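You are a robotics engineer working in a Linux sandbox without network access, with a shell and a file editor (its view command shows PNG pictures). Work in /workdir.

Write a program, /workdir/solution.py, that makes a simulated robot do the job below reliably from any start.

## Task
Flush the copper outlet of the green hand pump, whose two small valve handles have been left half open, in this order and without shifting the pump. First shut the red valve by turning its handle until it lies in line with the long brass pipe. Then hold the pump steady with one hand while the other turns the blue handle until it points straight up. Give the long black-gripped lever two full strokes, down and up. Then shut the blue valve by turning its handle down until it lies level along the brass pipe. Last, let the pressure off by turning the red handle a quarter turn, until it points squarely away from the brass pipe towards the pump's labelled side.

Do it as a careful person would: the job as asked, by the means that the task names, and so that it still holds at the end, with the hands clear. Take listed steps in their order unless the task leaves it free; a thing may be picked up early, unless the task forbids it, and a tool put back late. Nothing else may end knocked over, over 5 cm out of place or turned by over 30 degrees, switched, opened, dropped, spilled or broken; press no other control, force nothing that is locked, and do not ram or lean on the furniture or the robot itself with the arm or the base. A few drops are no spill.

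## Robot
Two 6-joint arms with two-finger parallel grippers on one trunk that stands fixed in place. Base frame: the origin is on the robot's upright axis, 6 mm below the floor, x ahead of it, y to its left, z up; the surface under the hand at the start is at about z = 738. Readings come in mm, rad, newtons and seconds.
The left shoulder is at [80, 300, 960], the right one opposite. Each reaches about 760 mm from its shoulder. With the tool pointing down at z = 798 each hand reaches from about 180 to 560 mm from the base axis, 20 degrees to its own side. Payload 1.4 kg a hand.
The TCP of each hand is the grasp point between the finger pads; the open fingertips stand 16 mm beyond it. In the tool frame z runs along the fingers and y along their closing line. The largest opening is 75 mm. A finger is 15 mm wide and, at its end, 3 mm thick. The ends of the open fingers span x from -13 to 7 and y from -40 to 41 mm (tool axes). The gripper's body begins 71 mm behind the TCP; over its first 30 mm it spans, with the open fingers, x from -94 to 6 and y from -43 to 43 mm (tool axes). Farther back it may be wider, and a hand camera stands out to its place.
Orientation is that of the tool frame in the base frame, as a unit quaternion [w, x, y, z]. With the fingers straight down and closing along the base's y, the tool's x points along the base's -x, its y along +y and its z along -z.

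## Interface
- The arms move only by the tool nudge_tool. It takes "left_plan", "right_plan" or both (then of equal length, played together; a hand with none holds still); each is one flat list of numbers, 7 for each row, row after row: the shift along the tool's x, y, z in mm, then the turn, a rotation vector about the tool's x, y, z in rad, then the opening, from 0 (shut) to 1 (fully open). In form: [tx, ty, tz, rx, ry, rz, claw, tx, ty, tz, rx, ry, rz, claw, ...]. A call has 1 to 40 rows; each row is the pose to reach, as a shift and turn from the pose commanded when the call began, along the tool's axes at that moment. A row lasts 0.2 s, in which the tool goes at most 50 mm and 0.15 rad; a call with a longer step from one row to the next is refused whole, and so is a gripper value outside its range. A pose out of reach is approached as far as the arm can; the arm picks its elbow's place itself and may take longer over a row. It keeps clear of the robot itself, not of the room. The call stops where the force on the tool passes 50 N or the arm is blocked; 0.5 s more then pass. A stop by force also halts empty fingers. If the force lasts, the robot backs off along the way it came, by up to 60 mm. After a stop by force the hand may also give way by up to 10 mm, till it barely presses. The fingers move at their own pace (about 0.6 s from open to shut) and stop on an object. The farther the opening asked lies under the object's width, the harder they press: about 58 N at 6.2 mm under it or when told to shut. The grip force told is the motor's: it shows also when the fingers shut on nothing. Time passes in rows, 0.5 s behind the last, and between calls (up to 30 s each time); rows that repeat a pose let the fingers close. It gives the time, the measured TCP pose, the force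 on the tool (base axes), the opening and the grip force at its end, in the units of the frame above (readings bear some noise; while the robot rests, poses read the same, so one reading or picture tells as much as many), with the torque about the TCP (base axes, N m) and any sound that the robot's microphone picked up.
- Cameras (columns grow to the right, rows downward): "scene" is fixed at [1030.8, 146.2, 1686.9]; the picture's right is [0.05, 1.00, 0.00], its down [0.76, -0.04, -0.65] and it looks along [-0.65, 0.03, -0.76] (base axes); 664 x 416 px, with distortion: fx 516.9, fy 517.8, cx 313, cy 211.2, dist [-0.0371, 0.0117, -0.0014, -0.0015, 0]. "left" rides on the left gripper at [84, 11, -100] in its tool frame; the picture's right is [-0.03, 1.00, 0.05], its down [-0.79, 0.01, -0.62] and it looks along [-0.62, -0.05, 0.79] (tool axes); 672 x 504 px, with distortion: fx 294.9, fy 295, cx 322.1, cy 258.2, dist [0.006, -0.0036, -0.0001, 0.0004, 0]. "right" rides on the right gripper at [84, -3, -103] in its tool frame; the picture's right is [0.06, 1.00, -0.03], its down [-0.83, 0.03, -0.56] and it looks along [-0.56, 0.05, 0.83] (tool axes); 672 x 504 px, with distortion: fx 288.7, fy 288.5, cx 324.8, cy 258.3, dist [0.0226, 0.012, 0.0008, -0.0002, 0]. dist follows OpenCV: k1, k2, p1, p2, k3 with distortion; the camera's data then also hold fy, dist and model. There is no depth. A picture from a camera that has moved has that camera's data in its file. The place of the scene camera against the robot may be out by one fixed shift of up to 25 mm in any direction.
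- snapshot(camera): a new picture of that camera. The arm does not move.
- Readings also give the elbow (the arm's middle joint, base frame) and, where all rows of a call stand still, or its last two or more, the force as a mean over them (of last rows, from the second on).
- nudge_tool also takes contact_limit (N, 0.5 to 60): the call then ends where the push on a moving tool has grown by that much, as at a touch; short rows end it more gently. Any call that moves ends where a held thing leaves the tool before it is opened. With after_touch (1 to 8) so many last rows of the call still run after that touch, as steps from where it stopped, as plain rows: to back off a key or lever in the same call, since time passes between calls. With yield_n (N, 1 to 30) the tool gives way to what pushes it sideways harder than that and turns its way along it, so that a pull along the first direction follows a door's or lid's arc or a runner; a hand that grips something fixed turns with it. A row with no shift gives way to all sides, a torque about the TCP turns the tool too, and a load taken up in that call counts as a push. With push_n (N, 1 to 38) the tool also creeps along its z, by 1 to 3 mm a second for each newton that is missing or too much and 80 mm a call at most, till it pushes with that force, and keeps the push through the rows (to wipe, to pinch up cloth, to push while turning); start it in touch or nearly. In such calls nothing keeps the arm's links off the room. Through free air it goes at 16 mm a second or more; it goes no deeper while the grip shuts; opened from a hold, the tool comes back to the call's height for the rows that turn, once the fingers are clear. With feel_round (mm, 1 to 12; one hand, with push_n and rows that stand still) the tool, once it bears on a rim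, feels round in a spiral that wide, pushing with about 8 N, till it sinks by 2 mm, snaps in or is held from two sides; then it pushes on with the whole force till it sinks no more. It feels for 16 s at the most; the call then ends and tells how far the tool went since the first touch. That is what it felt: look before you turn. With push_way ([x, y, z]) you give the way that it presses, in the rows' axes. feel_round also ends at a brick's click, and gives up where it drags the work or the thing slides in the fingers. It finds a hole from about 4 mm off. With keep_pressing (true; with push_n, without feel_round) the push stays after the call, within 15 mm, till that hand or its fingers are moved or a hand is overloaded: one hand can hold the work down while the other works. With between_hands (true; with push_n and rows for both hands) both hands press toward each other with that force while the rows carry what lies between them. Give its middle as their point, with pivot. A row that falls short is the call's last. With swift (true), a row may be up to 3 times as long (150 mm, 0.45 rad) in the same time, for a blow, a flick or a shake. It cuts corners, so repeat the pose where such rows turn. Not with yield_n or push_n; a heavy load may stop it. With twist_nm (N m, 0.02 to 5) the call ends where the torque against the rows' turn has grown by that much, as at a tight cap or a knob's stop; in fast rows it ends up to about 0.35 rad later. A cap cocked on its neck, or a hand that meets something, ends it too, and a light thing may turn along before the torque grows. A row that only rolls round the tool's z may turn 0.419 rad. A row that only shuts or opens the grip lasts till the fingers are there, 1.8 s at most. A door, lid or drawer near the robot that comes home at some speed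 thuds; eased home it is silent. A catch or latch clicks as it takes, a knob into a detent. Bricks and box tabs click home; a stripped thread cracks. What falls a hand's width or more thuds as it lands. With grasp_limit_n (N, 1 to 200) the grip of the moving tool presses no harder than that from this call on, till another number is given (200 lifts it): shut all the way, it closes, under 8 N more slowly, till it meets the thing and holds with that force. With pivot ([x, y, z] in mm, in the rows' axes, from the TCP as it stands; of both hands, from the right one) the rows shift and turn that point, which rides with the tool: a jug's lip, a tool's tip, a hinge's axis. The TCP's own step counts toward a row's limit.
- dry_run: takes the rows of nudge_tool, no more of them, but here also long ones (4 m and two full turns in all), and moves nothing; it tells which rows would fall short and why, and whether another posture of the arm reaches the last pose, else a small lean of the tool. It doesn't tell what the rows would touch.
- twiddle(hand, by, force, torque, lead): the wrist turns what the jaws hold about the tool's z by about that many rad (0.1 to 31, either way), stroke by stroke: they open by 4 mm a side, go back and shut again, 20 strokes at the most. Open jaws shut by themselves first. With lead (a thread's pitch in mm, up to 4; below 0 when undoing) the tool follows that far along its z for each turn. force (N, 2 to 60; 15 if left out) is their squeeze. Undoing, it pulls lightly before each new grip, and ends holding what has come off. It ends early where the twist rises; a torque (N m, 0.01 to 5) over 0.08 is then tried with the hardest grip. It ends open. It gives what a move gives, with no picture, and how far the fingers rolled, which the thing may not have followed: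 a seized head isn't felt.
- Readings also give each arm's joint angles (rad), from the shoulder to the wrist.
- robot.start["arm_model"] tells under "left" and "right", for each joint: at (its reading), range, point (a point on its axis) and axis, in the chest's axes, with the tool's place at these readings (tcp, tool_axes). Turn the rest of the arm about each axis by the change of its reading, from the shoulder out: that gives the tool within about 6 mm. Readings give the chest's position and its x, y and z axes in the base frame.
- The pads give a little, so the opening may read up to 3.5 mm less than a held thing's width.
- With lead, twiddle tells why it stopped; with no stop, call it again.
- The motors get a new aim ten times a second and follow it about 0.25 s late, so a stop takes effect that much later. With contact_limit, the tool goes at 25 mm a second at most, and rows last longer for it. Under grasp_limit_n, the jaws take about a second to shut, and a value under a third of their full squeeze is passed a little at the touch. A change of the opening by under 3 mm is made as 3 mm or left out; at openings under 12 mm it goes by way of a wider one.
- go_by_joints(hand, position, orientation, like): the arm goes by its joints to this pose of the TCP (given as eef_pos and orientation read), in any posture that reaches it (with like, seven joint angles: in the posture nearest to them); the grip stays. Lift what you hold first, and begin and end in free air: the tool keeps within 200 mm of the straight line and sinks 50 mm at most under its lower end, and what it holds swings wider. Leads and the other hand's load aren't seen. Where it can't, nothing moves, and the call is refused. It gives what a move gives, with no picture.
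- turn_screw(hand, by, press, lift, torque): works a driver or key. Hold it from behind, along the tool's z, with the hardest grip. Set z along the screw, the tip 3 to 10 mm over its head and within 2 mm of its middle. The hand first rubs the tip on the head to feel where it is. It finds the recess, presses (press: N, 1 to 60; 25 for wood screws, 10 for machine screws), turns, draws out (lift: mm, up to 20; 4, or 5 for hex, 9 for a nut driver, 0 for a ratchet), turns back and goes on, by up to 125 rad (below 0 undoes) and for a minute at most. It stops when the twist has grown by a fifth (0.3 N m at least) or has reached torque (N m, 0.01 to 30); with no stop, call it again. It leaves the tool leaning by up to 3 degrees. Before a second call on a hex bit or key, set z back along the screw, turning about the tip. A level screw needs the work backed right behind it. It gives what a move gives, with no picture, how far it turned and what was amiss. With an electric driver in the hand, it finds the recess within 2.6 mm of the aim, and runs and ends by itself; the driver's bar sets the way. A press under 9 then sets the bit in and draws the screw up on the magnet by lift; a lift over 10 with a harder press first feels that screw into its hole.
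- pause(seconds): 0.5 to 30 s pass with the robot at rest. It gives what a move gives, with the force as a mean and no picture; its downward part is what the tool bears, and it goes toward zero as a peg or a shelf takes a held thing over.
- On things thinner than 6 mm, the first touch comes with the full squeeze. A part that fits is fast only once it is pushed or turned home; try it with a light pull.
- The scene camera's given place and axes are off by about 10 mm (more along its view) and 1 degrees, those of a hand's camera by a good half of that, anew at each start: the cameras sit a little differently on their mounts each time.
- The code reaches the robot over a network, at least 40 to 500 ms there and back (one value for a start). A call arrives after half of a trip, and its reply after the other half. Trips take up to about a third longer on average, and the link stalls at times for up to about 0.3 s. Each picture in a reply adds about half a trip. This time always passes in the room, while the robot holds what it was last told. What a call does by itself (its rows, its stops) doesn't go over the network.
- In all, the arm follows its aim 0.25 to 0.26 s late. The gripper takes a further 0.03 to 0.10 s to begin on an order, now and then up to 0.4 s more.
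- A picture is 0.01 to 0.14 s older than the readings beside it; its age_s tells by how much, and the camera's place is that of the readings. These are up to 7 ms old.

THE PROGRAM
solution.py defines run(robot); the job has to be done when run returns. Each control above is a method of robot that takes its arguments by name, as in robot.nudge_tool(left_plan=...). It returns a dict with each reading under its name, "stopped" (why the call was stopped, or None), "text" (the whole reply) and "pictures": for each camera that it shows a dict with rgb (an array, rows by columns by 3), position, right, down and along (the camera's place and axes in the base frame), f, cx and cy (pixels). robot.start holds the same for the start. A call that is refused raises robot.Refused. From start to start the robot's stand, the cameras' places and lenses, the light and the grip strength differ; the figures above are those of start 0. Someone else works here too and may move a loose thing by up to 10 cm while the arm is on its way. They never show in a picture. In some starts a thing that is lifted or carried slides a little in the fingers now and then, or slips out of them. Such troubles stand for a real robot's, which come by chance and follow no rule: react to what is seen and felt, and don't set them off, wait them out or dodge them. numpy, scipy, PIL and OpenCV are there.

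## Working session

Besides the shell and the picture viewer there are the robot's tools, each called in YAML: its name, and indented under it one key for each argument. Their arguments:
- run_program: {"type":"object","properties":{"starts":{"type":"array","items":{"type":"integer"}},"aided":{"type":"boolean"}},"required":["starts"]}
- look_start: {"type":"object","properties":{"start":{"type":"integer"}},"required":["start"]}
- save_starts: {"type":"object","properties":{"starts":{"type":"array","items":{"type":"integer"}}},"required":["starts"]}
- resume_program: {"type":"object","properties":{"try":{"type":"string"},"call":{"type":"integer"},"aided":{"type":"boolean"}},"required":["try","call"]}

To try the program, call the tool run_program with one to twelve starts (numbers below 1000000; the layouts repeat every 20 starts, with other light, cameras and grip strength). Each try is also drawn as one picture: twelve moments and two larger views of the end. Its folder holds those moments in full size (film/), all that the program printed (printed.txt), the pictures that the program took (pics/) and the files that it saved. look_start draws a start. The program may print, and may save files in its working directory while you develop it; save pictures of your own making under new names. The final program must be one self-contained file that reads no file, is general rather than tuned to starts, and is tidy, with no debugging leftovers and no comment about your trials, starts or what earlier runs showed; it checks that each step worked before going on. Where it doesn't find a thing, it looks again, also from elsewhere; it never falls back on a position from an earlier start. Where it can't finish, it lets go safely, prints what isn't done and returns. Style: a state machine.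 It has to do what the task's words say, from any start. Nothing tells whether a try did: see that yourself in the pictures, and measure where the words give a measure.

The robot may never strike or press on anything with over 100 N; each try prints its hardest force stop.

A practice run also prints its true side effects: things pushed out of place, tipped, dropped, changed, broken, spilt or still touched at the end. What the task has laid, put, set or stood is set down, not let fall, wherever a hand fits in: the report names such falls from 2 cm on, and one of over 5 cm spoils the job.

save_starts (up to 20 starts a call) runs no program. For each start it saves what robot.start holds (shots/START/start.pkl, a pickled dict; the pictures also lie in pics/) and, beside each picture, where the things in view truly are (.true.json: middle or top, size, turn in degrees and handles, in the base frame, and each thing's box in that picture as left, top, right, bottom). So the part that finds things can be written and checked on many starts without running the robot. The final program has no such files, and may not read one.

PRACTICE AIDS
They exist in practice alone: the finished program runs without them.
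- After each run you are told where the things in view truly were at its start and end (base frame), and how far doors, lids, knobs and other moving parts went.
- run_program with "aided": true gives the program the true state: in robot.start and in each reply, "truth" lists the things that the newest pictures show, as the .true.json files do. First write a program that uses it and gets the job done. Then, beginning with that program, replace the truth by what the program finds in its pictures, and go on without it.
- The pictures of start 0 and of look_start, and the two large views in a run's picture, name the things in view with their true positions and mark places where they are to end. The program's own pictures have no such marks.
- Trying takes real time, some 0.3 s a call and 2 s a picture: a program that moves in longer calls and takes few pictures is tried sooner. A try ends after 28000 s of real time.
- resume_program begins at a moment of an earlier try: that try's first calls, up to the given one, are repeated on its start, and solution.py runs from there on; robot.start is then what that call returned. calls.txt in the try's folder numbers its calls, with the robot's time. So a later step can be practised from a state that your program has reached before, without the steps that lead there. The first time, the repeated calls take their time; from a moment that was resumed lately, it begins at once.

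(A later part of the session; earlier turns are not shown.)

run_program:
  starts: [62070,63091,64112,65133,66154,67175,68196,69217,70238,71259]

```text
start 62070: the program ran to its end; ended at 479 s after 305 calls; force stops 0; side effects: none; picture: runs/043_start62070/film.png
truly, at the start (base frame, mm): red release valve middle [513.0, 100.0, 1009.0], turned to 45.0 degrees (shut 0.0, open 90.0); green test pump middle [586.0, 83.0, 961.0], turned -85.0 degrees; blue stub valve middle [523.0, -67.0, 1038.0], turned to 45.0 degrees (shut 0.0, open 90.0); pump lever middle [629.0, 82.0, 1175.0], turned to -0.0 degrees (shut 0.0, open 36.0); narrow waste elbow middle [398.0, -338.0, 849.0], turned 21.0 degrees; thick bleach bottle middle [382.0, 402.0, 968.0], turned -165.0 degrees; furniture polish can middle [510.0, -278.0, 931.0], turned -110.0 degrees; wide waste elbow middle [506.0, -401.0, 852.0], turned -54.0 degrees; lid middle [510.0, -278.0, 1030.0], turned -110.0 degrees; lid middle [382.0, 402.0, 1098.0], turned -165.0 degrees; front right small clip lid middle [585.0, 353.0, 874.0], turned to -0.0 degrees (shut 0.0, open 150.0); waste pipe adaptor middle [535.0, -518.0, 851.0], turned -85.0 degrees; swept waste tee middle [580.0, -459.0, 852.0], turned -50.0 degrees; brass blanking cap middle [537.0, 46.0, 1014.0], turned -85.0 degrees; back right small clip lid middle [626.0, 356.0, 874.0], turned to -0.0 degrees (shut 0.0, open 150.0); small double pipe clip middle [648.0, -403.0, 834.0], turned -61.0 degrees
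truly, at the end (base frame, mm): red release valve middle [503.0, 119.0, 1009.0], turned to 88.1 degrees (shut 0.0, open 90.0); green test pump middle [585.0, 83.0, 961.0], turned -86.0 degrees; blue stub valve middle [522.0, -77.0, 1012.0], turned to -0.0 degrees (shut 0.0, open 90.0); pump lever middle [628.0, 81.0, 1175.0], turned to -0.0 degrees (shut 0.0, open 36.0); lid middle [382.0, 402.0, 1098.0], turned -165.0 degrees; pump gauge needle middle [511.0, 215.0, 1047.0], turned to 0.0 degrees (shut 0.0, open 270.0); lid middle [510.0, -278.0, 1030.0], turned -110.0 degrees; thick bleach bottle middle [382.0, 402.0, 968.0], turned -165.0 degrees; furniture polish can middle [510.0, -278.0, 931.0], turned -110.0 degrees; brass blanking cap middle [536.0, 46.0, 1014.0], turned -86.0 degrees; narrow waste elbow middle [398.0, -338.0, 849.0], turned 21.0 degrees; pump piston middle [619.0, 199.0, 1042.0], slid to 0.0 (shut 0.0, open 44.0); wide waste elbow middle [506.0, -401.0, 852.0], turned -54.0 degrees; small clip jaw middle [575.0, 352.0, 867.0], turned to -5.0 degrees (shut -5.0, open 20.0); front right small clip lid middle [585.0, 353.0, 874.0], turned to -0.0 degrees (shut 0.0, open 150.0); back right small clip lid middle [626.0, 356.0, 874.0], turned to -0.0 degrees (shut 0.0, open 150.0)
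truly, parts that move: red release valve turns from 0 (shut) to 90 (open) degrees: 45 at the start, -0 to 88.1 on the way, 88.1 at the end; blue stub valve turns from 0 (shut) to 90 (open) degrees: 45 at the start, -0 to 90 on the way, -0 at the end; pump lever turns from 0 (shut) to 36 (open) degrees: -0 at the start, -0 to 36 on the way, -0 at the end; front right small clip lid turns from 0 (shut) to 150 (open) degrees: -0 at the start, -0 to -0 on the way, -0 at the end; back right small clip lid turns from 0 (shut) to 150 (open) degrees: -0 at the start, -0 to -0 on the way, -0 at the end; pump piston slides from 0 (shut) to 44 (open) mm: 0 at the start, 0 to 43 on the way, 0 at the end; pump gauge needle turns from 0 (shut) to 270 (open) degrees: 0 at the start, 0 to 0 on the way, 0 at the end; small clip jaw turns from -5 (shut) to 20 (open) degrees: -5 at the start, -5 to -5 on the way, -5 at the end
Done: the outlet is flushed, the blue valve is shut and the red valve is open.

start 63091: the program ran to its end; ended at 371 s after 269 calls; force stops 0; side effects: none; picture: runs/043_start63091/film.png
truly, at the start (base frame, mm): red release valve middle [566.0, 63.0, 996.0], turned to 45.0 degrees (shut 0.0, open 90.0); green test pump middle [636.0, 35.0, 948.0], turned -93.0 degrees; blue stub valve middle [552.0, -104.0, 1025.0], turned to 45.0 degrees (shut 0.0, open 90.0); pump lever middle [678.0, 28.0, 1163.0], turned to -0.0 degrees (shut 0.0, open 36.0); narrow waste elbow middle [374.0, -385.0, 836.0], turned -83.0 degrees; wide waste elbow middle [487.0, -433.0, 839.0], turned -62.0 degrees; swept waste tee middle [552.0, -501.0, 838.0], turned -58.0 degrees; waste pipe adaptor middle [499.0, -553.0, 838.0], turned -93.0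 degrees; small loose clip left lid middle [635.0, -430.0, 821.0], turned to -0.0 degrees (shut 0.0, open 150.0); small double pipe clip middle [627.0, -456.0, 821.0], turned -69.0 degrees; small loose clip right lid middle [650.0, -469.0, 821.0], turned to -0.0 degrees (shut 0.0, open 150.0); large loose clip left lid middle [615.0, -538.0, 821.0], turned to 97.0 degrees (shut 0.0, open 150.0); long plastic pipe middle [718.0, 376.0, 851.0], turned -93.0 degrees; swept waste bend middle [441.0, -625.0, 839.0], turned -172.0 degrees; clear pipe clip bag middle [728.0, -300.0, 847.0], turned -93.0 degrees; pump piston middle [685.0, 146.0, 1029.0], slid to 0.0 (shut 0.0, open 44.0)
truly, at the end (base frame, mm): red release valve middle [559.0, 83.0, 996.0], turned to 90.0 degrees (shut 0.0, open 90.0); green test pump middle [636.0, 35.0, 948.0], turned -93.0 degrees; blue stub valve middle [551.0, -115.0, 999.0], turned to -0.0 degrees (shut 0.0, open 90.0); pump lever middle [678.0, 28.0, 1163.0], turned to -0.0 degrees (shut 0.0, open 36.0); pump gauge needle middle [580.0, 177.0, 1034.0], turned to 0.0 degrees (shut 0.0, open 270.0); narrow waste elbow middle [374.0, -385.0, 836.0], turned -83.0 degrees; brass blanking cap middle [582.0, 6.0, 1001.0], turned -93.0 degrees; pump piston middle [685.0, 146.0, 1029.0], slid to 0.0 (shut 0.0, open 44.0); wide waste elbow middle [487.0, -433.0, 839.0], turned -62.0 degrees
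truly, parts that move: red release valve turns from 0 (shut) to 90 (open) degrees: 45 at the start, -0 to 90 on the way, 90 at the end; blue stub valve turns from 0 (shut) to 90 (open) degrees: 45 at the start, -0 to 90 on the way, -0 at the end; pump lever turns from 0 (shut) to 36 (open) degrees: -0 at the start, -0 to 36 on the way, -0 at the end; small loose clip left lid turns from 0 (shut) to 150 (open) degrees: -0 at the start, -0 to -0 on the way, -0 at the end; small loose clip right lid turns from 0 (shut) to 150 (open) degrees: -0 at the start, -0 to -0 on the way, -0 at the end; large loose clip left lid turns from 0 (shut) to 150 (open) degrees: 97 at the start, 97 to 97 on the way, 97 at the end; pump piston slides from 0 (shut) to 44 (open) mm: 0 at the start, 0 to 43.1 on the way, 0 at the end; small clip jaw turns from -5 (shut) to 20 (open) degrees: -5 at the start, -5 to -5 on the way, -5 at the end
Done: the outlet is flushed, the blue valve is shut and the red valve is open.

start 64112: the program ran to its end; ended at 369 s after 283 calls; force stops 0; side effects: none; picture: runs/043_start64112/film.png
truly, at the start (base frame, mm): red release valve middle [567.0, 47.0, 975.0], turned to 45.0 degrees (shut 0.0, open 90.0); green test pump middle [634.0, 20.0, 928.0], turned -93.0 degrees; blue stub valve middle [552.0, -114.0, 1003.0], turned to 45.0 degrees (shut 0.0, open 90.0); pump lever middle [675.0, 13.0, 1136.0], turned to -0.0 degrees (shut 0.0, open 36.0); narrow waste elbow middle [350.0, -401.0, 820.0], turned -29.0 degrees; wide waste elbow middle [488.0, -432.0, 823.0], turned -63.0 degrees; thick bleach bottle middle [576.0, 412.0, 935.0], turned 24.0 degrees; swept waste tee middle [550.0, -498.0, 823.0], turned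 -59.0 degrees; small clip jaw middle [662.0, 280.0, 837.0], turned to -5.0 degrees (shut -5.0, open 20.0); waste pipe adaptor middle [499.0, -548.0, 822.0], turned -94.0 degrees; lid middle [576.0, 412.0, 1061.0], turned 24.0 degrees; front right small clip lid middle [671.0, 279.0, 844.0], turned to -0.0 degrees (shut 0.0, open 150.0); small double pipe clip middle [623.0, -455.0, 806.0], turned -70.0 degrees; front left small clip lid middle [680.0, 425.0, 844.0], turned to -0.0 degrees (shut 0.0, open 150.0); back right small clip lid middle [712.0, 277.0, 844.0], turned to -0.0 degrees (shut 0.0, open 150.0); wide waste pipe middle [502.0, 603.0, 820.0], turned -93.0 degrees
truly, at the end (base frame, mm): red release valve middle [560.0, 66.0, 975.0], turned to 87.7 degrees (shut 0.0, open 90.0); green test pump middle [634.0, 20.0, 928.0], turned -94.0 degrees; blue stub valve middle [551.0, -124.0, 978.0], turned to -0.0 degrees (shut 0.0, open 90.0); pump lever middle [675.0, 13.0, 1136.0], turned to -0.0 degrees (shut 0.0, open 36.0); pump gauge needle middle [581.0, 157.0, 1012.0], turned to 0.0 degrees (shut 0.0, open 270.0); lid middle [576.0, 412.0, 1061.0], turned 24.0 degrees; narrow waste elbow middle [350.0, -401.0, 820.0], turned -29.0 degrees; brass blanking cap middle [582.0, -8.0, 980.0], turned -94.0 degrees; thick bleach bottle middle [576.0, 412.0, 935.0], turned 24.0 degrees; pump piston middle [682.0, 127.0, 1007.0], slid to 0.0 (shut 0.0, open 43.0); wide waste elbow middle [488.0, -432.0, 823.0], turned -63.0 degrees
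truly, parts that move: red release valve turns from 0 (shut) to 90 (open) degrees: 45 at the start, 0 to 87.7 on the way, 87.7 at the end; blue stub valve turns from 0 (shut) to 90 (open) degrees: 45 at the start, -0 to 90 on the way, -0 at the end; pump lever turns from 0 (shut) to 36 (open) degrees: -0 at the start, -0 to 36 on the way, -0 at the end; small clip jaw turns from -5 (shut) to 20 (open) degrees: -5 at the start, -5 to -5 on the way, -5 at the end; front right small clip lid turns from 0 (shut) to 150 (open) degrees: -0 at the start, -0 to -0 on the way, -0 at the end; front left small clip lid turns from 0 (shut) to 150 (open) degrees: -0 at the start, -0 to -0 on the way, -0 at the end; back right small clip lid turns from 0 (shut) to 150 (open) degrees: -0 at the start, -0 to -0 on the way, -0 at the end; large loose clip right lid turns from 0 (shut) to 150 (open) degrees: 70 at the start, 70 to 70 on the way, 70 at the end
Done: the outlet is flushed, the blue valve is shut and the red valve is open.

start 65133: the program ran to its end; ended at 389 s after 248 calls; force stops 0; side effects: none; picture: runs/043_start65133/film.png
truly, at the start (base frame, mm): red release valve middle [609.0, 77.0, 880.0], turned to 45.0 degrees (shut 0.0, open 90.0); green test pump middle [669.0, 50.0, 837.0], turned -96.0 degrees; blue stub valve middle [590.0, -70.0, 905.0], turned to 45.0 degrees (shut 0.0, open 90.0); pump lever middle [707.0, 41.0, 1027.0], turned to -0.0 degrees (shut 0.0, open 36.0); narrow waste elbow middle [422.0, -309.0, 739.0], turned -84.0 degrees; wide waste elbow middle [519.0, -356.0, 741.0], turned -65.0 degrees; washing-up liquid middle [488.0, 342.0, 826.0], turned 49.0 degrees; waste pipe adaptor middle [524.0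, -462.0, 741.0], turned -96.0 degrees; swept waste tee middle [573.0, -419.0, 741.0], turned -61.0 degrees; swept waste bend middle [436.0, -526.0, 742.0], turned 173.0 degrees; small clip jaw middle [641.0, -354.0, 726.0], turned to -5.0 degrees (shut -5.0, open 20.0); small double pipe clip middle [641.0, -382.0, 726.0], turned -72.0 degrees; small loose clip left lid middle [649.0, -360.0, 726.0], turned to -0.0 degrees (shut 0.0, open 150.0); valve cap middle [564.0, -538.0, 756.0], turned -96.0 degrees; large loose clip left lid middle [627.0, -454.0, 726.0], turned to 97.0 degrees (shut 0.0, open 150.0); small loose clip right lid middle [660.0, -395.0, 726.0], turned to -0.0 degrees (shut 0.0, open 150.0)
truly, at the end (base frame, mm): red release valve middle [604.0, 95.0, 880.0], turned to 90.0 degrees (shut 0.0, open 90.0); green test pump middle [669.0, 50.0, 837.0], turned -96.0 degrees; blue stub valve middle [589.0, -79.0, 883.0], turned to -0.0 degrees (shut 0.0, open 90.0); pump lever middle [707.0, 41.0, 1027.0], turned to -0.0 degrees (shut 0.0, open 36.0); pump gauge needle middle [626.0, 176.0, 913.0], turned to 0.0 degrees (shut 0.0, open 270.0); washing-up liquid middle [488.0, 342.0, 826.0], turned 49.0 degrees; lid middle [627.0, 381.0, 959.0], turned 176.0 degrees; narrow waste elbow middle [422.0, -309.0, 739.0], turned -84.0 degrees; brass blanking cap middle [621.0, 26.0, 885.0], turned -96.0 degrees
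truly, parts that move: red release valve turns from 0 (shut) to 90 (open) degrees: 45 at the start, -0 to 90 on the way, 90 at the end; blue stub valve turns from 0 (shut) to 90 (open) degrees: 45 at the start, -0 to 90 on the way, -0 at the end; pump lever turns from 0 (shut) to 36 (open) degrees: -0 at the start, -0 to 36 on the way, -0 at the end; small clip jaw turns from -5 (shut) to 20 (open) degrees: -5 at the start, -5 to -5 on the way, -5 at the end; small loose clip left lid turns from 0 (shut) to 150 (open) degrees: -0 at the start, -0 to -0 on the way, -0 at the end; large loose clip left lid turns from 0 (shut) to 150 (open) degrees: 97 at the start, 97 to 97 on the way, 97 at the end; small loose clip right lid turns from 0 (shut) to 150 (open) degrees: -0 at the start, -0 to -0 on the way, -0 at the end; pump gauge needle turns from 0 (shut) to 270 (open) degrees: 0 at the start, 0 to 0 on the way, 0 at the end
Done: the outlet is flushed, the blue valve is shut and the red valve is open.

start 66154: the program ran to its end; ended at 399 s after 261 calls; force stops 0; side effects: none; picture: runs/043_start66154/film.png
truly, at the start (base frame, mm): red release valve middle [584.0, 183.0, 982.0], turned to 45.0 degrees (shut 0.0, open 90.0); green test pump middle [654.0, 163.0, 935.0], turned -87.0 degrees; blue stub valve middle [588.0, 19.0, 1010.0], turned to 45.0 degrees (shut 0.0, open 90.0); pump lever middle [697.0, 161.0, 1145.0], turned to -0.0 degrees (shut 0.0, open 36.0); narrow waste elbow middle [439.0, -330.0, 826.0], turned -54.0 degrees; wide waste elbow middle [560.0, -306.0, 829.0], turned -56.0 degrees; cleaner bottle middle [493.0, 475.0, 934.0], turned 47.0 degrees; waste pipe adaptor middle [584.0, -422.0, 828.0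], turned -87.0 degrees; swept waste tee middle [630.0, -366.0, 828.0], turned -52.0 degrees; lid middle [493.0, 475.0, 1055.0], turned 47.0 degrees; swept waste bend middle [518.0, -542.0, 829.0], turned -137.0 degrees; brass blanking cap middle [606.0, 129.0, 987.0], turned -87.0 degrees; front right small clip lid middle [662.0, 427.0, 850.0], turned to -0.0 degrees (shut 0.0, open 150.0); small double pipe clip middle [698.0, -314.0, 811.0], turned -63.0 degrees; valve cap middle [641.0, -497.0, 845.0], turned -87.0 degrees; air admittance valve middle [641.0, -497.0, 823.0], turned -87.0 degrees
truly, at the end (base frame, mm): red release valve middle [575.0, 201.0, 982.0], turned to 88.9 degrees (shut 0.0, open 90.0); green test pump middle [654.0, 163.0, 935.0], turned -87.0 degrees; blue stub valve middle [588.0, 9.0, 985.0], turned to -0.0 degrees (shut 0.0, open 90.0); pump lever middle [697.0, 161.0, 1145.0], turned to -0.0 degrees (shut 0.0, open 36.0); pump gauge needle middle [585.0, 294.0, 1019.0], turned to 0.0 degrees (shut 0.0, open 270.0); lid middle [493.0, 475.0, 1055.0], turned 47.0 degrees; brass blanking cap middle [606.0, 129.0, 987.0], turned -87.0 degrees; narrow waste elbow middle [439.0, -330.0, 826.0], turned -54.0 degrees; cleaner bottle middle [493.0, 475.0, 934.0], turned 47.0 degrees; wide waste elbow middle [560.0, -306.0, 829.0], turned -56.0 degrees; pump piston middle [691.0, 276.0, 1014.0], slid to 0.0 (shut 0.0, open 43.0); waste pipe adaptor middle [584.0, -422.0, 828.0], turned -87.0 degrees
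truly, parts that move: red release valve turns from 0 (shut) to 90 (open) degrees: 45 at the start, -0 to 88.9 on the way, 88.9 at the end; blue stub valve turns from 0 (shut) to 90 (open) degrees: 45 at the start, -0 to 90 on the way, -0 at the end; pump lever turns from 0 (shut) to 36 (open) degrees: -0 at the start, -0 to 36 on the way, -0 at the end; front right small clip lid turns from 0 (shut) to 150 (open) degrees: -0 at the start, -0 to -0 on the way, -0 at the end; large push-fit coupler collar turns from 0 (shut) to 90 (open) degrees: -0 at the start, -0 to -0 on the way, -0 at the end; pump piston slides from 0 (shut) to 43 (open) mm: 0 at the start, 0 to 42 on the way, 0 at the end; pump gauge needle turns from 0 (shut) to 270 (open) degrees: 0 at the start, 0 to 0 on the way, 0 at the end; small clip jaw turns from -5 (shut) to 20 (open) degrees: -5 at the start, -5 to -5 on the way, -5 at the end
Done: the outlet is flushed, the blue valve is shut and the red valve is open.

start 67175: the program ran to its end; ended at 337 s after 251 calls; force stops 0; side effects: none; picture: runs/043_start67175/film.png
truly, at the start (base frame, mm): red release valve middle [549.0, 198.0, 865.0], turned to 45.0 degrees (shut 0.0, open 90.0); green test pump middle [611.0, 183.0, 823.0], turned -85.0 degrees; blue stub valve middle [558.0, 54.0, 890.0], turned to 45.0 degrees (shut 0.0, open 90.0); pump lever middle [649.0, 182.0, 1008.0], turned to -0.0 degrees (shut 0.0, open 36.0); lid middle [443.0, 421.0, 941.0], turned -51.0 degrees; thick bleach bottle middle [443.0, 421.0, 829.0], turned -51.0 degrees; narrow waste elbow middle [463.0, -196.0, 727.0], turned -30.0 degrees; swept waste bend middle [486.0, -406.0, 730.0], turned -170.0 degrees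; brass blanking cap middle [570.0, 151.0, 869.0], turned -85.0 degrees; wide waste elbow middle [544.0, -234.0, 730.0], turned -54.0 degrees; waste pipe adaptor middle [570.0, -334.0, 729.0], turned -85.0 degrees; pump piston middle [639.0, 283.0, 893.0], slid to 0.0 (shut 0.0, open 38.0); swept waste tee middle [608.0, -283.0, 730.0], turned -50.0 degrees; large push-fit coupler collar middle [472.0, -514.0, 725.0], turned to -0.0 degrees (shut 0.0, open 90.0); large push-fit coupler collet middle [457.0, -518.0, 725.0], slid to -0.0 (shut 0.0, open 1.0); large push-fit coupler middle [489.0, -508.0, 725.0], turned 18.0 degrees
truly, at the end (base frame, mm): red release valve middle [540.0, 214.0, 865.0], turned to 90.0 degrees (shut 0.0, open 90.0); green test pump middle [611.0, 183.0, 823.0], turned -85.0 degrees; blue stub valve middle [559.0, 45.0, 868.0], turned to -0.0 degrees (shut 0.0, open 90.0); pump lever middle [649.0, 182.0, 1008.0], turned to -0.0 degrees (shut 0.0, open 36.0); lid middle [443.0, 421.0, 941.0], turned -51.0 degrees; pump gauge needle middle [546.0, 296.0, 897.0], turned to 0.0 degrees (shut 0.0, open 270.0); brass blanking cap middle [570.0, 151.0, 869.0], turned -85.0 degrees; thick bleach bottle middle [443.0, 421.0, 829.0], turned -51.0 degrees; pump piston middle [639.0, 283.0, 893.0], slid to 0.0 (shut 0.0, open 38.0); narrow waste elbow middle [463.0, -196.0, 727.0], turned -30.0 degrees
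truly, parts that move: red release valve turns from 0 (shut) to 90 (open) degrees: 45 at the start, -0 to 90 on the way, 90 at the end; blue stub valve turns from 0 (shut) to 90 (open) degrees: 45 at the start, -0 to 90 on the way, -0 at the end; pump lever turns from 0 (shut) to 36 (open) degrees: -0 at the start, -0 to 36 on the way, -0 at the end; pump piston slides from 0 (shut) to 38 (open) mm: 0 at the start, 0 to 37 on the way, 0 at the end; large push-fit coupler collar turns from 0 (shut) to 90 (open) degrees: -0 at the start, -0 to -0 on the way, -0 at the end; large push-fit coupler collet slides from 0 (shut) to 1 (open) mm: -0 at the start, -0 to -0 on the way, -0 at the end; large push-fit coupler collar turns from 0 (shut) to 90 (open) degrees: -0 at the start, -0 to -0 on the way, -0 at the end; large push-fit coupler collar turns from 0 (shut) to 90 (open) degrees: -0 at the start, -0 to -0 on the way, -0 at the end
Done: the outlet is flushed, the blue valve is shut and the red valve is open.

start 68196: the program ran to its end; ended at 432 s after 265 calls; force stops 0; side effects: none; picture: runs/043_start68196/film.png
truly, at the start (base frame, mm): red release valve middle [543.0, 87.0, 992.0], turned to 45.0 degrees (shut 0.0, open 90.0); green test pump middle [613.0, 60.0, 944.0], turned -93.0 degrees; blue stub valve middle [531.0, -79.0, 1021.0], turned to 45.0 degrees (shut 0.0, open 90.0); pump lever middle [655.0, 54.0, 1157.0], turned to -0.0 degrees (shut 0.0, open 36.0); narrow waste elbow middle [396.0, -326.0, 833.0], turned -29.0 degrees; wide waste elbow middle [470.0, -406.0, 836.0], turned -62.0 degrees; washing-up liquid middle [487.0, 383.0, 931.0], turned 48.0 degrees; swept waste tee middle [536.0, -473.0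, 836.0], turned -58.0 degrees; waste pipe adaptor middle [484.0, -526.0, 835.0], turned -93.0 degrees; small loose clip left lid middle [617.0, -402.0, 818.0], turned to -0.0 degrees (shut 0.0, open 150.0); small double pipe clip middle [610.0, -427.0, 818.0], turned -69.0 degrees; small loose clip right lid middle [633.0, -440.0, 818.0], turned to -0.0 degrees (shut 0.0, open 150.0); clear pipe clip bag middle [708.0, -271.0, 844.0], turned -93.0 degrees; large double pipe clip middle [592.0, -555.0, 819.0], turned -66.0 degrees; small clip jaw middle [637.0, 327.0, 851.0], turned to -5.0 degrees (shut -5.0, open 20.0); large clip jaw middle [604.0, -557.0, 819.0], turned to -5.0 degrees (shut -5.0, open 20.0)
truly, at the end (base frame, mm): red release valve middle [535.0, 107.0, 992.0], turned to 88.4 degrees (shut 0.0, open 90.0); green test pump middle [611.0, 61.0, 944.0], turned -93.0 degrees; blue stub valve middle [528.0, -88.0, 995.0], turned to -0.0 degrees (shut 0.0, open 90.0); pump lever middle [654.0, 54.0, 1157.0], turned to -0.0 degrees (shut 0.0, open 36.0); pump gauge needle middle [555.0, 201.0, 1030.0], turned to 0.0 degrees (shut 0.0, open 270.0); brass blanking cap middle [558.0, 32.0, 997.0], turned -93.0 degrees; narrow waste elbow middle [396.0, -326.0, 833.0], turned -29.0 degrees; washing-up liquid middle [487.0, 383.0, 931.0], turned 48.0 degrees; pump piston middle [660.0, 171.0, 1025.0], slid to 0.0 (shut 0.0, open 44.0); wide waste elbow middle [470.0, -406.0, 836.0], turned -62.0 degrees
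truly, parts that move: red release valve turns from 0 (shut) to 90 (open) degrees: 45 at the start, -0 to 88.4 on the way, 88.4 at the end; blue stub valve turns from 0 (shut) to 90 (open) degrees: 45 at the start, 0 to 90 on the way, -0 at the end; pump lever turns from 0 (shut) to 36 (open) degrees: -0 at the start, -0 to 36 on the way, -0 at the end; small loose clip left lid turns from 0 (shut) to 150 (open) degrees: -0 at the start, -0 to -0 on the way, -0 at the end; small loose clip right lid turns from 0 (shut) to 150 (open) degrees: -0 at the start, -0 to -0 on the way, -0 at the end; small clip jaw turns from -5 (shut) to 20 (open) degrees: -5 at the start, -5 to -5 on the way, -5 at the end; large clip jaw turns from -5 (shut) to 20 (open) degrees: -5 at the start, -5 to -5 on the way, -5 at the end; pump piston slides from 0 (shut) to 44 (open) mm: 0 at the start, 0 to 42.8 on the way, 0 at the end
Done: the outlet is flushed, the blue valve is shut and the red valve is open.

start 69217: the program ran to its end; ended at 377 s after 270 calls; force stops 0; side effects: none; picture: runs/043_start69217/film.png
truly, at the start (base frame, mm): red release valve middle [570.0, 63.0, 983.0], turned to 45.0 degrees (shut 0.0, open 90.0); green test pump middle [639.0, 36.0, 935.0], turned -93.0 degrees; blue stub valve middle [558.0, -102.0, 1011.0], turned to 45.0 degrees (shut 0.0, open 90.0); pump lever middle [681.0, 29.0, 1146.0], turned to -0.0 degrees (shut 0.0, open 36.0); narrow waste elbow middle [373.0, -403.0, 825.0], turned -40.0 degrees; wide waste elbow middle [497.0, -425.0, 828.0], turned -62.0 degrees; swept waste tee middle [562.0, -492.0, 828.0], turned -58.0 degrees; small clip jaw middle [664.0, 300.0, 843.0], turned to -5.0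 degrees (shut -5.0, open 20.0); waste pipe adaptor middle [510.0, -543.0, 827.0], turned -93.0 degrees; front right small clip lid middle [673.0, 300.0, 850.0], turned to -0.0 degrees (shut 0.0, open 150.0); small double pipe clip middle [635.0, -446.0, 811.0], turned -69.0 degrees; clear pipe clip bag middle [733.0, -292.0, 836.0], turned -93.0 degrees; wide waste pipe middle [496.0, 626.0, 825.0], turned -93.0 degrees; pump piston middle [686.0, 145.0, 1015.0], slid to 0.0 (shut 0.0, open 43.0); large double pipe clip middle [617.0, -572.0, 811.0], turned -66.0 degrees; swept waste bend middle [393.0, -643.0, 829.0], turned -154.0 degrees
truly, at the end (base frame, mm): red release valve middle [563.0, 82.0, 983.0], turned to 89.9 degrees (shut 0.0, open 90.0); green test pump middle [639.0, 36.0, 935.0], turned -93.0 degrees; blue stub valve middle [558.0, -112.0, 986.0], turned to -0.0 degrees (shut 0.0, open 90.0); pump lever middle [681.0, 29.0, 1146.0], turned to -0.0 degrees (shut 0.0, open 36.0); pump gauge needle middle [583.0, 174.0, 1020.0], turned to 0.0 degrees (shut 0.0, open 270.0); narrow waste elbow middle [373.0, -403.0, 825.0], turned -40.0 degrees; brass blanking cap middle [587.0, 7.0, 988.0], turned -93.0 degrees; pump piston middle [686.0, 145.0, 1015.0], slid to 0.0 (shut 0.0, open 43.0); wide waste elbow middle [497.0, -425.0, 828.0], turned -62.0 degrees
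truly, parts that move: red release valve turns from 0 (shut) to 90 (open) degrees: 45 at the start, -0 to 89.9 on the way, 89.9 at the end; blue stub valve turns from 0 (shut) to 90 (open) degrees: 45 at the start, -0 to 90 on the way, -0 at the end; pump lever turns from 0 (shut) to 36 (open) degrees: -0 at the start, -0 to 36 on the way, -0 at the end; small clip jaw turns from -5 (shut) to 20 (open) degrees: -5 at the start, -5 to -5 on the way, -5 at the end; front right small clip lid turns from 0 (shut) to 150 (open) degrees: -0 at the start, -0 to -0 on the way, -0 at the end; pump piston slides from 0 (shut) to 43 (open) mm: 0 at the start, 0 to 42.3 on the way, 0 at the end; large clip jaw turns from -5 (shut) to 20 (open) degrees: -5 at the start, -5 to -5 on the way, -5 at the end; pump gauge needle turns from 0 (shut) to 270 (open) degrees: 0 at the start, 0 to 0 on the way, 0 at the end
Done: the outlet is flushed, the blue valve is shut and the red valve is open.

start 70238: the program ran to its end; ended at 411 s after 257 calls; force stops 0; side effects: none; picture: runs/043_start70238/film.png
truly, at the start (base frame, mm): red release valve middle [613.0, 73.0, 893.0], turned to 45.0 degrees (shut 0.0, open 90.0); green test pump middle [673.0, 45.0, 850.0], turned -96.0 degrees; blue stub valve middle [593.0, -74.0, 918.0], turned to 45.0 degrees (shut 0.0, open 90.0); pump lever middle [710.0, 37.0, 1040.0], turned to -0.0 degrees (shut 0.0, open 36.0); narrow waste elbow middle [471.0, -303.0, 751.0], turned -86.0 degrees; wide waste elbow middle [521.0, -361.0, 753.0], turned -65.0 degrees; waste pipe adaptor middle [526.0, -468.0, 753.0], turned -96.0 degrees; swept waste tee middle [575.0, -424.0, 753.0], turned -61.0 degrees; swept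 waste bend middle [395.0, -544.0, 754.0], turned -116.0 degrees; small clip jaw middle [643.0, -359.0, 738.0], turned to -5.0 degrees (shut -5.0, open 20.0); small double pipe clip middle [643.0, -388.0, 738.0], turned -72.0 degrees; small loose clip left lid middle [651.0, -366.0, 738.0], turned to -0.0 degrees (shut 0.0, open 150.0); large loose clip left lid middle [629.0, -460.0, 738.0], turned to 97.0 degrees (shut 0.0, open 150.0); valve cap middle [566.0, -544.0, 768.0], turned -96.0 degrees; small loose clip right lid middle [663.0, -401.0, 738.0], turned to -0.0 degrees (shut 0.0, open 150.0); air admittance valve middle [566.0, -544.0, 748.0], turned -96.0 degrees
truly, at the end (base frame, mm): red release valve middle [607.0, 91.0, 893.0], turned to 90.0 degrees (shut 0.0, open 90.0); green test pump middle [673.0, 45.0, 850.0], turned -96.0 degrees; blue stub valve middle [592.0, -83.0, 895.0], turned to -0.0 degrees (shut 0.0, open 90.0); pump lever middle [710.0, 37.0, 1040.0], turned to -0.0 degrees (shut 0.0, open 36.0); pump gauge needle middle [630.0, 173.0, 926.0], turned to 0.0 degrees (shut 0.0, open 270.0); narrow waste elbow middle [471.0, -303.0, 751.0], turned -86.0 degrees; brass blanking cap middle [624.0, 22.0, 897.0], turned -96.0 degrees
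truly, parts that move: red release valve turns from 0 (shut) to 90 (open) degrees: 45 at the start, -0 to 90 on the way, 90 at the end; blue stub valve turns from 0 (shut) to 90 (open) degrees: 45 at the start, -0 to 90 on the way, -0 at the end; pump lever turns from 0 (shut) to 36 (open) degrees: -0 at the start, -0 to 36 on the way, -0 at the end; small clip jaw turns from -5 (shut) to 20 (open) degrees: -5 at the start, -5 to -5 on the way, -5 at the end; small loose clip left lid turns from 0 (shut) to 150 (open) degrees: -0 at the start, -0 to -0 on the way, -0 at the end; large loose clip left lid turns from 0 (shut) to 150 (open) degrees: 97 at the start, 97 to 97 on the way, 97 at the end; small loose clip right lid turns from 0 (shut) to 150 (open) degrees: -0 at the start, -0 to -0 on the way, -0 at the end; pump gauge needle turns from 0 (shut) to 270 (open) degrees: 0 at the start, 0 to 0 on the way, 0 at the end
Done: the outlet is flushed, the blue valve is shut and the red valve is open.

start 71259: the program ran to its end; ended at 354 s after 257 calls; force stops 0; side effects: none; picture: runs/043_start71259/film.png
truly, at the start (base frame, mm): red release valve middle [621.0, 220.0, 872.0], turned to 45.0 degrees (shut 0.0, open 90.0); green test pump middle [684.0, 203.0, 830.0], turned -87.0 degrees; blue stub valve middle [624.0, 76.0, 897.0], turned to 45.0 degrees (shut 0.0, open 90.0); pump lever middle [721.0, 200.0, 1015.0], turned to -0.0 degrees (shut 0.0, open 36.0); narrow waste elbow middle [520.0, -236.0, 734.0], turned -56.0 degrees; swept waste bend middle [547.0, -406.0, 737.0], turned -166.0 degrees; large push-fit coupler collet middle [497.0, -493.0, 732.0], slid to -0.0 (shut 0.0, open 1.0); measuring jug middle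 [507.0, 517.0, 781.0], turned 18.0 degrees; waste pipe adaptor middle [618.0, -313.0, 735.0], turned -87.0 degrees; large push-fit coupler collar middle [512.0, -489.0, 732.0], turned to -0.0 degrees (shut 0.0, open 90.0); wide waste elbow middle [597.0, -212.0, 736.0], turned -57.0 degrees; large push-fit coupler middle [530.0, -484.0, 732.0], turned 16.0 degrees; brass blanking cap middle [640.0, 173.0, 876.0], turned -87.0 degrees; large push-fit coupler collar middle [548.0, -479.0, 732.0], turned to -0.0 degrees (shut 0.0, open 90.0); swept waste tee middle [659.0, -264.0, 736.0], turned -52.0 degrees; valve cap middle [668.0, -381.0, 751.0], turned -87.0 degrees
truly, at the end (base frame, mm): red release valve middle [614.0, 237.0, 872.0], turned to 90.0 degrees (shut 0.0, open 90.0); green test pump middle [684.0, 203.0, 830.0], turned -87.0 degrees; blue stub valve middle [624.0, 67.0, 875.0], turned to -0.0 degrees (shut 0.0, open 90.0); pump lever middle [721.0, 200.0, 1015.0], turned to -0.0 degrees (shut 0.0, open 36.0); pump gauge needle middle [623.0, 319.0, 904.0], turned to 0.0 degrees (shut 0.0, open 270.0); brass blanking cap middle [640.0, 173.0, 876.0], turned -87.0 degrees; narrow waste elbow middle [520.0, -236.0, 734.0], turned -56.0 degrees
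truly, parts that move: red release valve turns from 0 (shut) to 90 (open) degrees: 45 at the start, -0 to 90 on the way, 90 at the end; blue stub valve turns from 0 (shut) to 90 (open) degrees: 45 at the start, -0 to 90 on the way, -0 at the end; pump lever turns from 0 (shut) to 36 (open) degrees: -0 at the start, -0 to 36 on the way, -0 at the end; large push-fit coupler collet slides from 0 (shut) to 1 (open) mm: -0 at the start, -0 to -0 on the way, -0 at the end; large push-fit coupler collar turns from 0 (shut) to 90 (open) degrees: -0 at the start, -0 to -0 on the way, -0 at the end; large push-fit coupler collar turns from 0 (shut) to 90 (open) degrees: -0 at the start, -0 to -0 on the way, -0 at the end; push-fit reducer narrow collar turns from 0 (shut) to 90 (open) degrees: -0 at the start, -0 to -0 on the way, -0 at the end; pump gauge needle turns from 0 (shut) to 270 (open) degrees: 0 at the start, 0 to 0 on the way, 0 at the end
Done: the outlet is flushed, the blue valve is shut and the red valve is open.
```

```bash
cd /workdir && cmp solution.py dev/solution_v041.py && echo same && wc -l solution.py && ls -d runs/043* && for d in runs/043*; do echo $d $(grep -c go_by_joints $d/calls.txt) $(wc -l < $d/calls.txt); done
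```

```text
same
1206 solution.py
runs/043_start62070
runs/043_start63091
runs/043_start64112
runs/043_start65133
runs/043_start66154
runs/043_start67175
runs/043_start68196
runs/043_start69217
runs/043_start70238
runs/043_start71259
runs/043_start62070 8 305
runs/043_start63091 7 269
runs/043_start64112 7 283
runs/043_start65133 7 248
runs/043_start66154 7 261
runs/043_start67175 7 251
runs/043_start68196 7 265
runs/043_start69217 7 270
runs/043_start70238 7 257
runs/043_start71259 7 257
```

```bash
cd /workdir && ls -d runs/043* | xargs -n5 -P2 python dev/order.py 2>&1 | tail -60
```

```text
043_start67175 b45/l36 b90/l36 b90/l0 b90/l36 b90/l0 b90/l36 b0/l36
043_start62070 b45/l36 b90/l36 b90/l0 b90/l36 b90/l0 b90/l36 b0/l36
043_start68196 b45/l36 b90/l36 b90/l0 b90/l36 b90/l0 b90/l36 b0/l36
043_start63091 b45/l36 b90/l36 b90/l0 b90/l36 b90/l0 b90/l36 b0/l36
043_start69217 b45/l36 b90/l36 b90/l0 b90/l36 b90/l0 b90/l36 b0/l36
043_start64112 b45/l36 b90/l36 b90/l0 b90/l36 b90/l0 b90/l36 b0/l36
043_start70238 b45/l36 b90/l36 b90/l2 b90/l0 b90/l36 b90/l2 b90/l1 b90/l0 b90/l36 b0/l36
043_start65133 b45/l36 b90/l36 b90/l0 b90/l36 b90/l0 b90/l36 b0/l36
043_start71259 b45/l36 b90/l36 b90/l0 b90/l36 b90/l0 b90/l36 b0/l36
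043_start66154 b45/l36 b90/l36 b90/l0 b90/l36 b90/l0 b90/l36 b0/l36
```

```bash
cd /workdir && ls runs/043_start62070 && cat runs/043_start62070/printed.txt | head -40 && grep -n go_by_joints runs/043_start62070/calls.txt | cut -c1-200; echo; grep -n go_by_joints runs/043_start63091/calls.txt | cut -c1-200; echo; tail -95 runs/043_start62070/calls.txt | cut -c1-170
```

```text
calls.txt
film
film.png
pics
printed.txt
solution.py
Done: the outlet is flushed, the blue valve is shut and the red valve is open.
9:9 21.0 s go_by_joints
57:57 93.6 s go_by_joints
70:70 112.2 s go_by_joints
103:103 166.7 s go_by_joints
169:169 269.4 s go_by_joints
182:182 288.1 s go_by_joints
222:222 354.1 s go_by_joints
275:275 431.4 s go_by_joints

9:9 19.9 s go_by_joints
55:55 80.5 s go_by_joints
69:69 96.7 s go_by_joints
101:101 144.0 s go_by_joints
168:168 234.4 s go_by_joints
181:181 250.3 s go_by_joints
220:220 306.6 s go_by_joints

211 332.0 s nudge_tool
212 333.5 s nudge_tool
213 335.4 s nudge_tool
214 337.1 s nudge_tool
215 339.1 s nudge_tool
216 344.5 s nudge_tool
217 344.9 s snapshot
218 347.3 s nudge_tool
219 348.9 s nudge_tool
220 351.0 s nudge_tool
221 353.1 s nudge_tool
222 354.1 s go_by_joints
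223 358.8 s nudge_tool
224 359.2 s snapshot
225 362.4 s nudge_tool
226 362.7 s snapshot
227 364.8 s nudge_tool
228 366.0 s nudge_tool
229 367.3 s nudge_tool
230 368.5 s nudge_tool
231 369.5 s nudge_tool
232 370.6 s nudge_tool
233 371.7 s nudge_tool
234 373.4 s nudge_tool
235 380.8 s nudge_tool
236 382.5 s nudge_tool
237 382.8 s snapshot
238 384.6 s nudge_tool
239 385.0 s snapshot
240 386.7 s nudge_tool
241 387.1 s snapshot
242 388.9 s nudge_tool
243 389.3 s snapshot
244 391.0 s nudge_tool
245 391.4 s snapshot
246 393.1 s nudge_tool
247 393.5 s snapshot
248 395.4 s nudge_tool
249 395.8 s snapshot
250 397.5 s nudge_tool
251 397.8 s snapshot
252 399.6 s nudge_tool
253 399.9 s snapshot
254 401.9 s nudge_tool
255 402.2 s snapshot
256 404.1 s nudge_tool
257 404.5 s snapshot
258 406.5 s nudge_tool
259 406.8 s snapshot
260 408.8 s nudge_tool
261 409.2 s snapshot
262 411.1 s nudge_tool
263 411.4 s snapshot
264 413.4 s nudge_tool
265 413.8 s snapshot
266 417.4 s nudge_tool
267 417.7 s snapshot
268 419.9 s nudge_tool
269 420.3 s snapshot
270 423.4 s nudge_tool
271 425.1 s nudge_tool
272 427.3 s nudge_tool
273 428.8 s nudge_tool
274 429.1 s snapshot
275 431.4 s go_by_joints
276 433.1 s nudge_tool
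277 433.4 s snapshot
278 435.8 s nudge_tool
279 436.2 s snapshot
280 438.2 s nudge_tool
281 439.4 s nudge_tool
282 440.7 s nudge_tool
283 442.0 s nudge_tool
284 443.0 s nudge_tool
285 444.1 s nudge_tool
286 445.1 s nudge_tool
287 446.8 s nudge_tool
288 452.5 s nudge_tool
289 455.9 s nudge_tool
290 456.2 s snapshot
291 458.2 s nudge_tool
292 458.6 s snapshot
293 460.4 s nudge_tool
294 460.8 s snapshot
295 462.3 s nudge_tool
296 462.6 s snapshot
297 464.2 s nudge_tool
298 464.6 s snapshot
299 467.3 s nudge_tool
300 469.0 s nudge_tool
301 471.1 s nudge_tool
302 472.6 s nudge_tool
303 472.9 s snapshot
304 476.2 s nudge_tool
305 478.6 s nudge_tool
```

```bash
cd /workdir && grep -nE "open\(|pickle|truth|imwrite|np\.save|np\.load|import " solution.py; grep -n "print(" solution.py; grep -n "^class \|^def \|    def " solution.py | sed -n 1,140p
```

```text
11:from contextlib import suppress
12:from enum import Enum
14:import cv2
15:import numpy as np
16:from scipy.spatial import ConvexHull
17:from scipy.spatial.transform import Rotation
1022:                print(f"Could not {state.value}: {trouble}.")
1079:        print("Done: the outlet is flushed, the blue valve is shut and the red valve is open.")
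1092:            print(f"Could not take the hands clear: {trouble}.")
1093:        print(f"Not done: {', '.join(step.value for step in self.steps)}.")
23:class Trouble(Exception):
29:def unit(v):
33:def rot(vector):
37:def rotvec(matrix):
41:class Pose:
44:    def __init__(self, R=None, p=(0, 0, 0)):
48:    def __matmul__(self, other):
51:    def __call__(self, points):
54:    def inv(self):
57:    def shifted(self, shift):
60:    def turned(self, vector, about):
64:    def way_to(self, other):
68:    def moved(self, way):
72:def tool_axes(yaw, pitch, roll=0.0):
78:def behind(pose, distance):
83:class Solid:
86:    def __init__(self, corners, material, joint=None):
103:    def outline(self, eye):
108:    def hit(self, eye, rays):
121:def box(xs, ys, zs):
125:def rod(a, b, radius, sides=20):
134:def tub(half_x, half_y, radius, bottom, top):
144:class Hinge:
147:    def __init__(self, pivot, axis, travel):
150:    def at(self, angle):
192:def part_poses(angles):
206:def ramp(value, low, high):
210:def spread(shift, turn):
215:def sample(image, pixels):
223:def hand_parts(gap):
237:class Picture:
240:    def __init__(self, data):
252:    def _classify(self):
274:    def project(self, points):
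286:    def hide(self, points):
293:    def look(self, materials, pixels):
301:class Outline:
304:    def __init__(self, picture, camera, angles, only=None):
338:    def search(self, picture, reach):
363:class Sighting:
366:    def __init__(self, picture, camera, angles):
370:    def refine(self, blurs=(8, 5, *FINE_BLURS)):
380:    def _settle(self, outline, offsets, evidence, blur):
410:    def measure(self, name):
428:def surface_points(eye, angles, rng):
449:def search_by_area(picture, camera, doubt, angles, rng):
469:def find_mount(pictures, mount, gap):
500:class Arm:
503:    def __init__(self, hand, start):
515:    def read(self, reply):
523:    def forward(self, joints):
533:    def solve(self, pose, joints=None):
548:class Belief:
559:    def __init__(self):
565:    def pump(self):
569:    def scale(self):
572:    def _slip(self, arm, joints):
577:    def tool(self, arm):
581:    def reading_for(self, arm, goal):
586:    def arm_moved(self, hand, travel):
593:    def pump_moved(self, shift, turn):
596:    def _camera(self, arm, mount):
600:    def _slopes(self, arm, mount):
608:    def expect(self, arm, mount):
613:    def learn(self, arm, mount, sighting):
624:class Rig:
627:    def __init__(self, robot):
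633:    def other(self, arm):
636:    def send(self, arm, commands, opening=None, speed=25, **options):
651:    def _nudge(self, arm, poses, options):
656:    def restate(self, arm):
663:    def _move(self, arm, command, control, **arguments):
672:    def go(self, arm, *goals, **options):
675:    def travel(self, arm, goal, speed=25):
682:    def fingers(self, arm, opening, **options):
685:    def joints_for(self, arm, goal):
688:    def reaches(self, arm, goal, spare=8):
693:    def creep(self, arm, goal):
706:    def strain(self, arm, goal, wrench, **options):
717:    def picture(self, arm):
731:    def look(self, arm):
758:    def viewpoint(self, target, distance, yaw, pitch):
766:def pointing(yaw, pitch):
770:class Grip:
778:    def __init__(self, name, radius, bite, side, first, last):
782:    def along(self, angle):
785:    def angle_of(self, along):
788:    def _pose(self, angle, roll_angle, scale):
795:class ValveGrip(Grip):
806:    def pose(self, angle, scale):
809:    def opening(self, angle):
812:    def holds(self, gap):
815:    def angle(self, tool, scale):
819:    def wrench(self, angle, scale):
822:    def weight(self):
826:    def beyond(self, goal, firmness):
833:    def path(self, angle, goal):
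836:    def seen_at_stop(self, watch, goal):
841:class LeverGrip(Grip):
852:    def pose(self, angle, scale):
855:    def opening(self, angle):
858:    def holds(self, gap):
861:    def angle(self, tool, scale):
864:    def wrench(self, angle, scale):
867:    def weight(self):
870:    def beyond(self, goal, firmness):
873:    def path(self, angle, goal):
876:    def seen_at_stop(self, watch, goal):
893:class Watch:
896:    def __init__(self, rig, arm):
900:    def look(self, angles):
913:class Hold:
919:    def __init__(self, rig, arm, grip, firmness):
923:    def angle(self):
931:    def drive(self, aim, effort, speed):
939:    def turn(self, goal, watcher=None):
979:class State(Enum):
1004:class Job:
1007:    def __init__(self, robot):
1015:    def run(self):
1025:    def next_step(self):
1032:    def find_pump(self):
1041:    def shut_red(self):
1045:    def open_blue(self):
1051:    def stroke(self):
1067:    def shut_blue(self):
1073:    def open_red(self):
1077:    def clear_hands(self):
1082:    def recover(self):
1087:    def give_up(self):
1098:    def stand_back(self, lookout):
1106:    def go_to_view(self, arm, view):
1112:    def measure(self, arm, *names, views=None):
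1127:    def confirm(self, name, goal):
1137:    def approach(self, arm, pose_at, opening, leaving, standoffs):
1155:    def choose_grip(self, arm, name, goal):
1165:    def take(self, arm, name, goal):
1179:    def set_valve(self, arm, name, goal, watcher=None):
1189:    def steady_pump(self, arm):
1197:    def let_go(self, arm):
```

```bash
cd /workdir && sed -n 913,977p solution.py && sed -n 1179,1188p solution.py && ls runs/043_start62070/pics | grep png | tail -60
```

```text
class Hold:
    """A hand that has taken a handle and drives it with no more effort than that takes.

    With a greater `firmness` it goes farther, and a stop has to show by a greater rise of the load.
    """

    def __init__(self, rig, arm, grip, firmness):
        self.rig, self.arm, self.grip, self.scale = rig, arm, grip, rig.belief.scale
        self.firmness, self.extra, self.effort = firmness, firmness * grip.extra, 0.0

    def angle(self):
        tool = self.rig.belief.tool(self.arm)
        angle = self.grip.angle(tool, self.scale)
        astray = np.linalg.norm(tool.p - self.grip.pose(angle, self.scale).p)
        if astray > 16 or not self.grip.holds(self.arm.gap):
            raise Trouble(f"the fingers are not on the {self.grip.name} handle")
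        return angle

    def drive(self, aim, effort, speed):
        """Make one move; gives the torque about the hinge that the hand then exerts."""
        grip, turning = self.grip, self.grip.wrench(aim, self.scale)
        wrench = effort * turning + (0, 0, -grip.weight(), 0, 0, 0)
        exerted = self.rig.strain(self.arm, grip.pose(aim, self.scale), wrench,
                                  opening=grip.opening(aim), speed=speed)
        return exerted @ turning / (turning @ turning)

    def turn(self, goal, watcher=None):
        """Take the handle to the end of its travel at `goal`. Tells whether its stop was felt or seen.

        The turn ends early if the handle is about to slip from the fingers, or if the camera of the
        resting arm `watcher` sees the pump come along.
        """
        grip, way, watch = self.grip, 1 if goal > 0 else -1, watcher and Watch(self.rig, watcher)
        if grip.weight():
            self.drive(self.angle(), 0, speed=3)
        farthest, widest = grip.beyond(goal, self.firmness), self.arm.gap + grip.prying
        self.effort += way * grip.first_effort
        self.rig.angles[grip.name] = goal
        self.rig.belief.pump_moved(1.0, 0.005)
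        past, effort, loads = way * (self.angle() - goal), self.effort, [grip.usual]
        while past < farthest and self.arm.gap < widest:
            step = min(np.clip(-past, grip.step / 2, grip.step), farthest + 1 - past)
            aim = past + step
            load = way * self.drive(goal + way * aim, effort, speed=10 if aim < -grip.step / 2 else 3)
            past = way * (self.angle() - goal)
            if watch and past > -grip.watched and watch.look({grip.name: goal + way * min(past, 0)}):
                if past > -1 and grip.seen_at_stop(watch, goal):
                    return True
                if abs(sum(watch.turns)) > 2:
                    return False
            loaded = load > max(loads[-4:]) + self.extra
            wound_up = way * (effort - self.effort) > 2.5 * self.extra
            stalled = aim - past > step / 2
            if (loaded and past > grip.play) or (stalled and (loaded or wound_up) and past > -1):
                return True
            if not stalled:
                self.effort = effort
                loads += [load] if past < 0 else []
            effort += way * grip.gain * (aim - past)
            if abs(effort) > grip.most:
                raise Trouble(f"the {grip.name} handle does not move")
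        return False


# ---------------------------------------------------------------- the job
    def set_valve(self, arm, name, goal, watcher=None):
        """A stiff handle may work askew between the fingers; a fresh grip then turns it the rest."""
        for _ in range(3):
            self.take(arm, name, goal).turn(goal, watcher)
            self.let_go(arm)
            self.measure(arm, name)
            if abs(self.rig.angles[name] - goal) < TOLERANCE[name] - 1:
                break
        self.confirm(name, goal)

037_right.png
039_right.png
042_right.png
044_right.png
046_right.png
049_right.png
051_right.png
054_right.png
056_right.png
058_right.png
061_right.png
063_right.png
070_left.png
073_left.png
076_left.png
090_right.png
092_right.png
120_right.png
124_right.png
129_left.png
132_left.png
134_left.png
156_right.png
170_right.png
182_right.png
194_right.png
200_right.png
203_left.png
206_left.png
218_right.png
220_right.png
254_right.png
261_left.png
263_left.png
276_right.png
278_right.png
280_right.png
282_right.png
284_right.png
286_right.png
288_right.png
290_right.png
292_right.png
294_right.png
297_right.png
299_right.png
301_right.png
303_right.png
305_right.png
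307_right.png
309_right.png
315_left.png
318_left.png
320_left.png
332_right.png
334_right.png
336_right.png
338_right.png
340_right.png
345_left.png
```

```bash
cd /workdir && python - <<'E'
import cv2, numpy as np
d='runs/043_start62070/pics/'
names=['305_right','307_right','309_right','315_left','340_right','345_left']
ims=[]
for n in names:
    im=cv2.imread(d+n+'.png'); cv2.putText(im,n,(8,24),0,0.8,(0,255,255),2); ims.append(im)
cv2.imwrite('dev/regrip_62070.png',np.vstack([np.hstack(ims[:3]),np.hstack(ims[3:])]))
E
```

```text
(no output)
```

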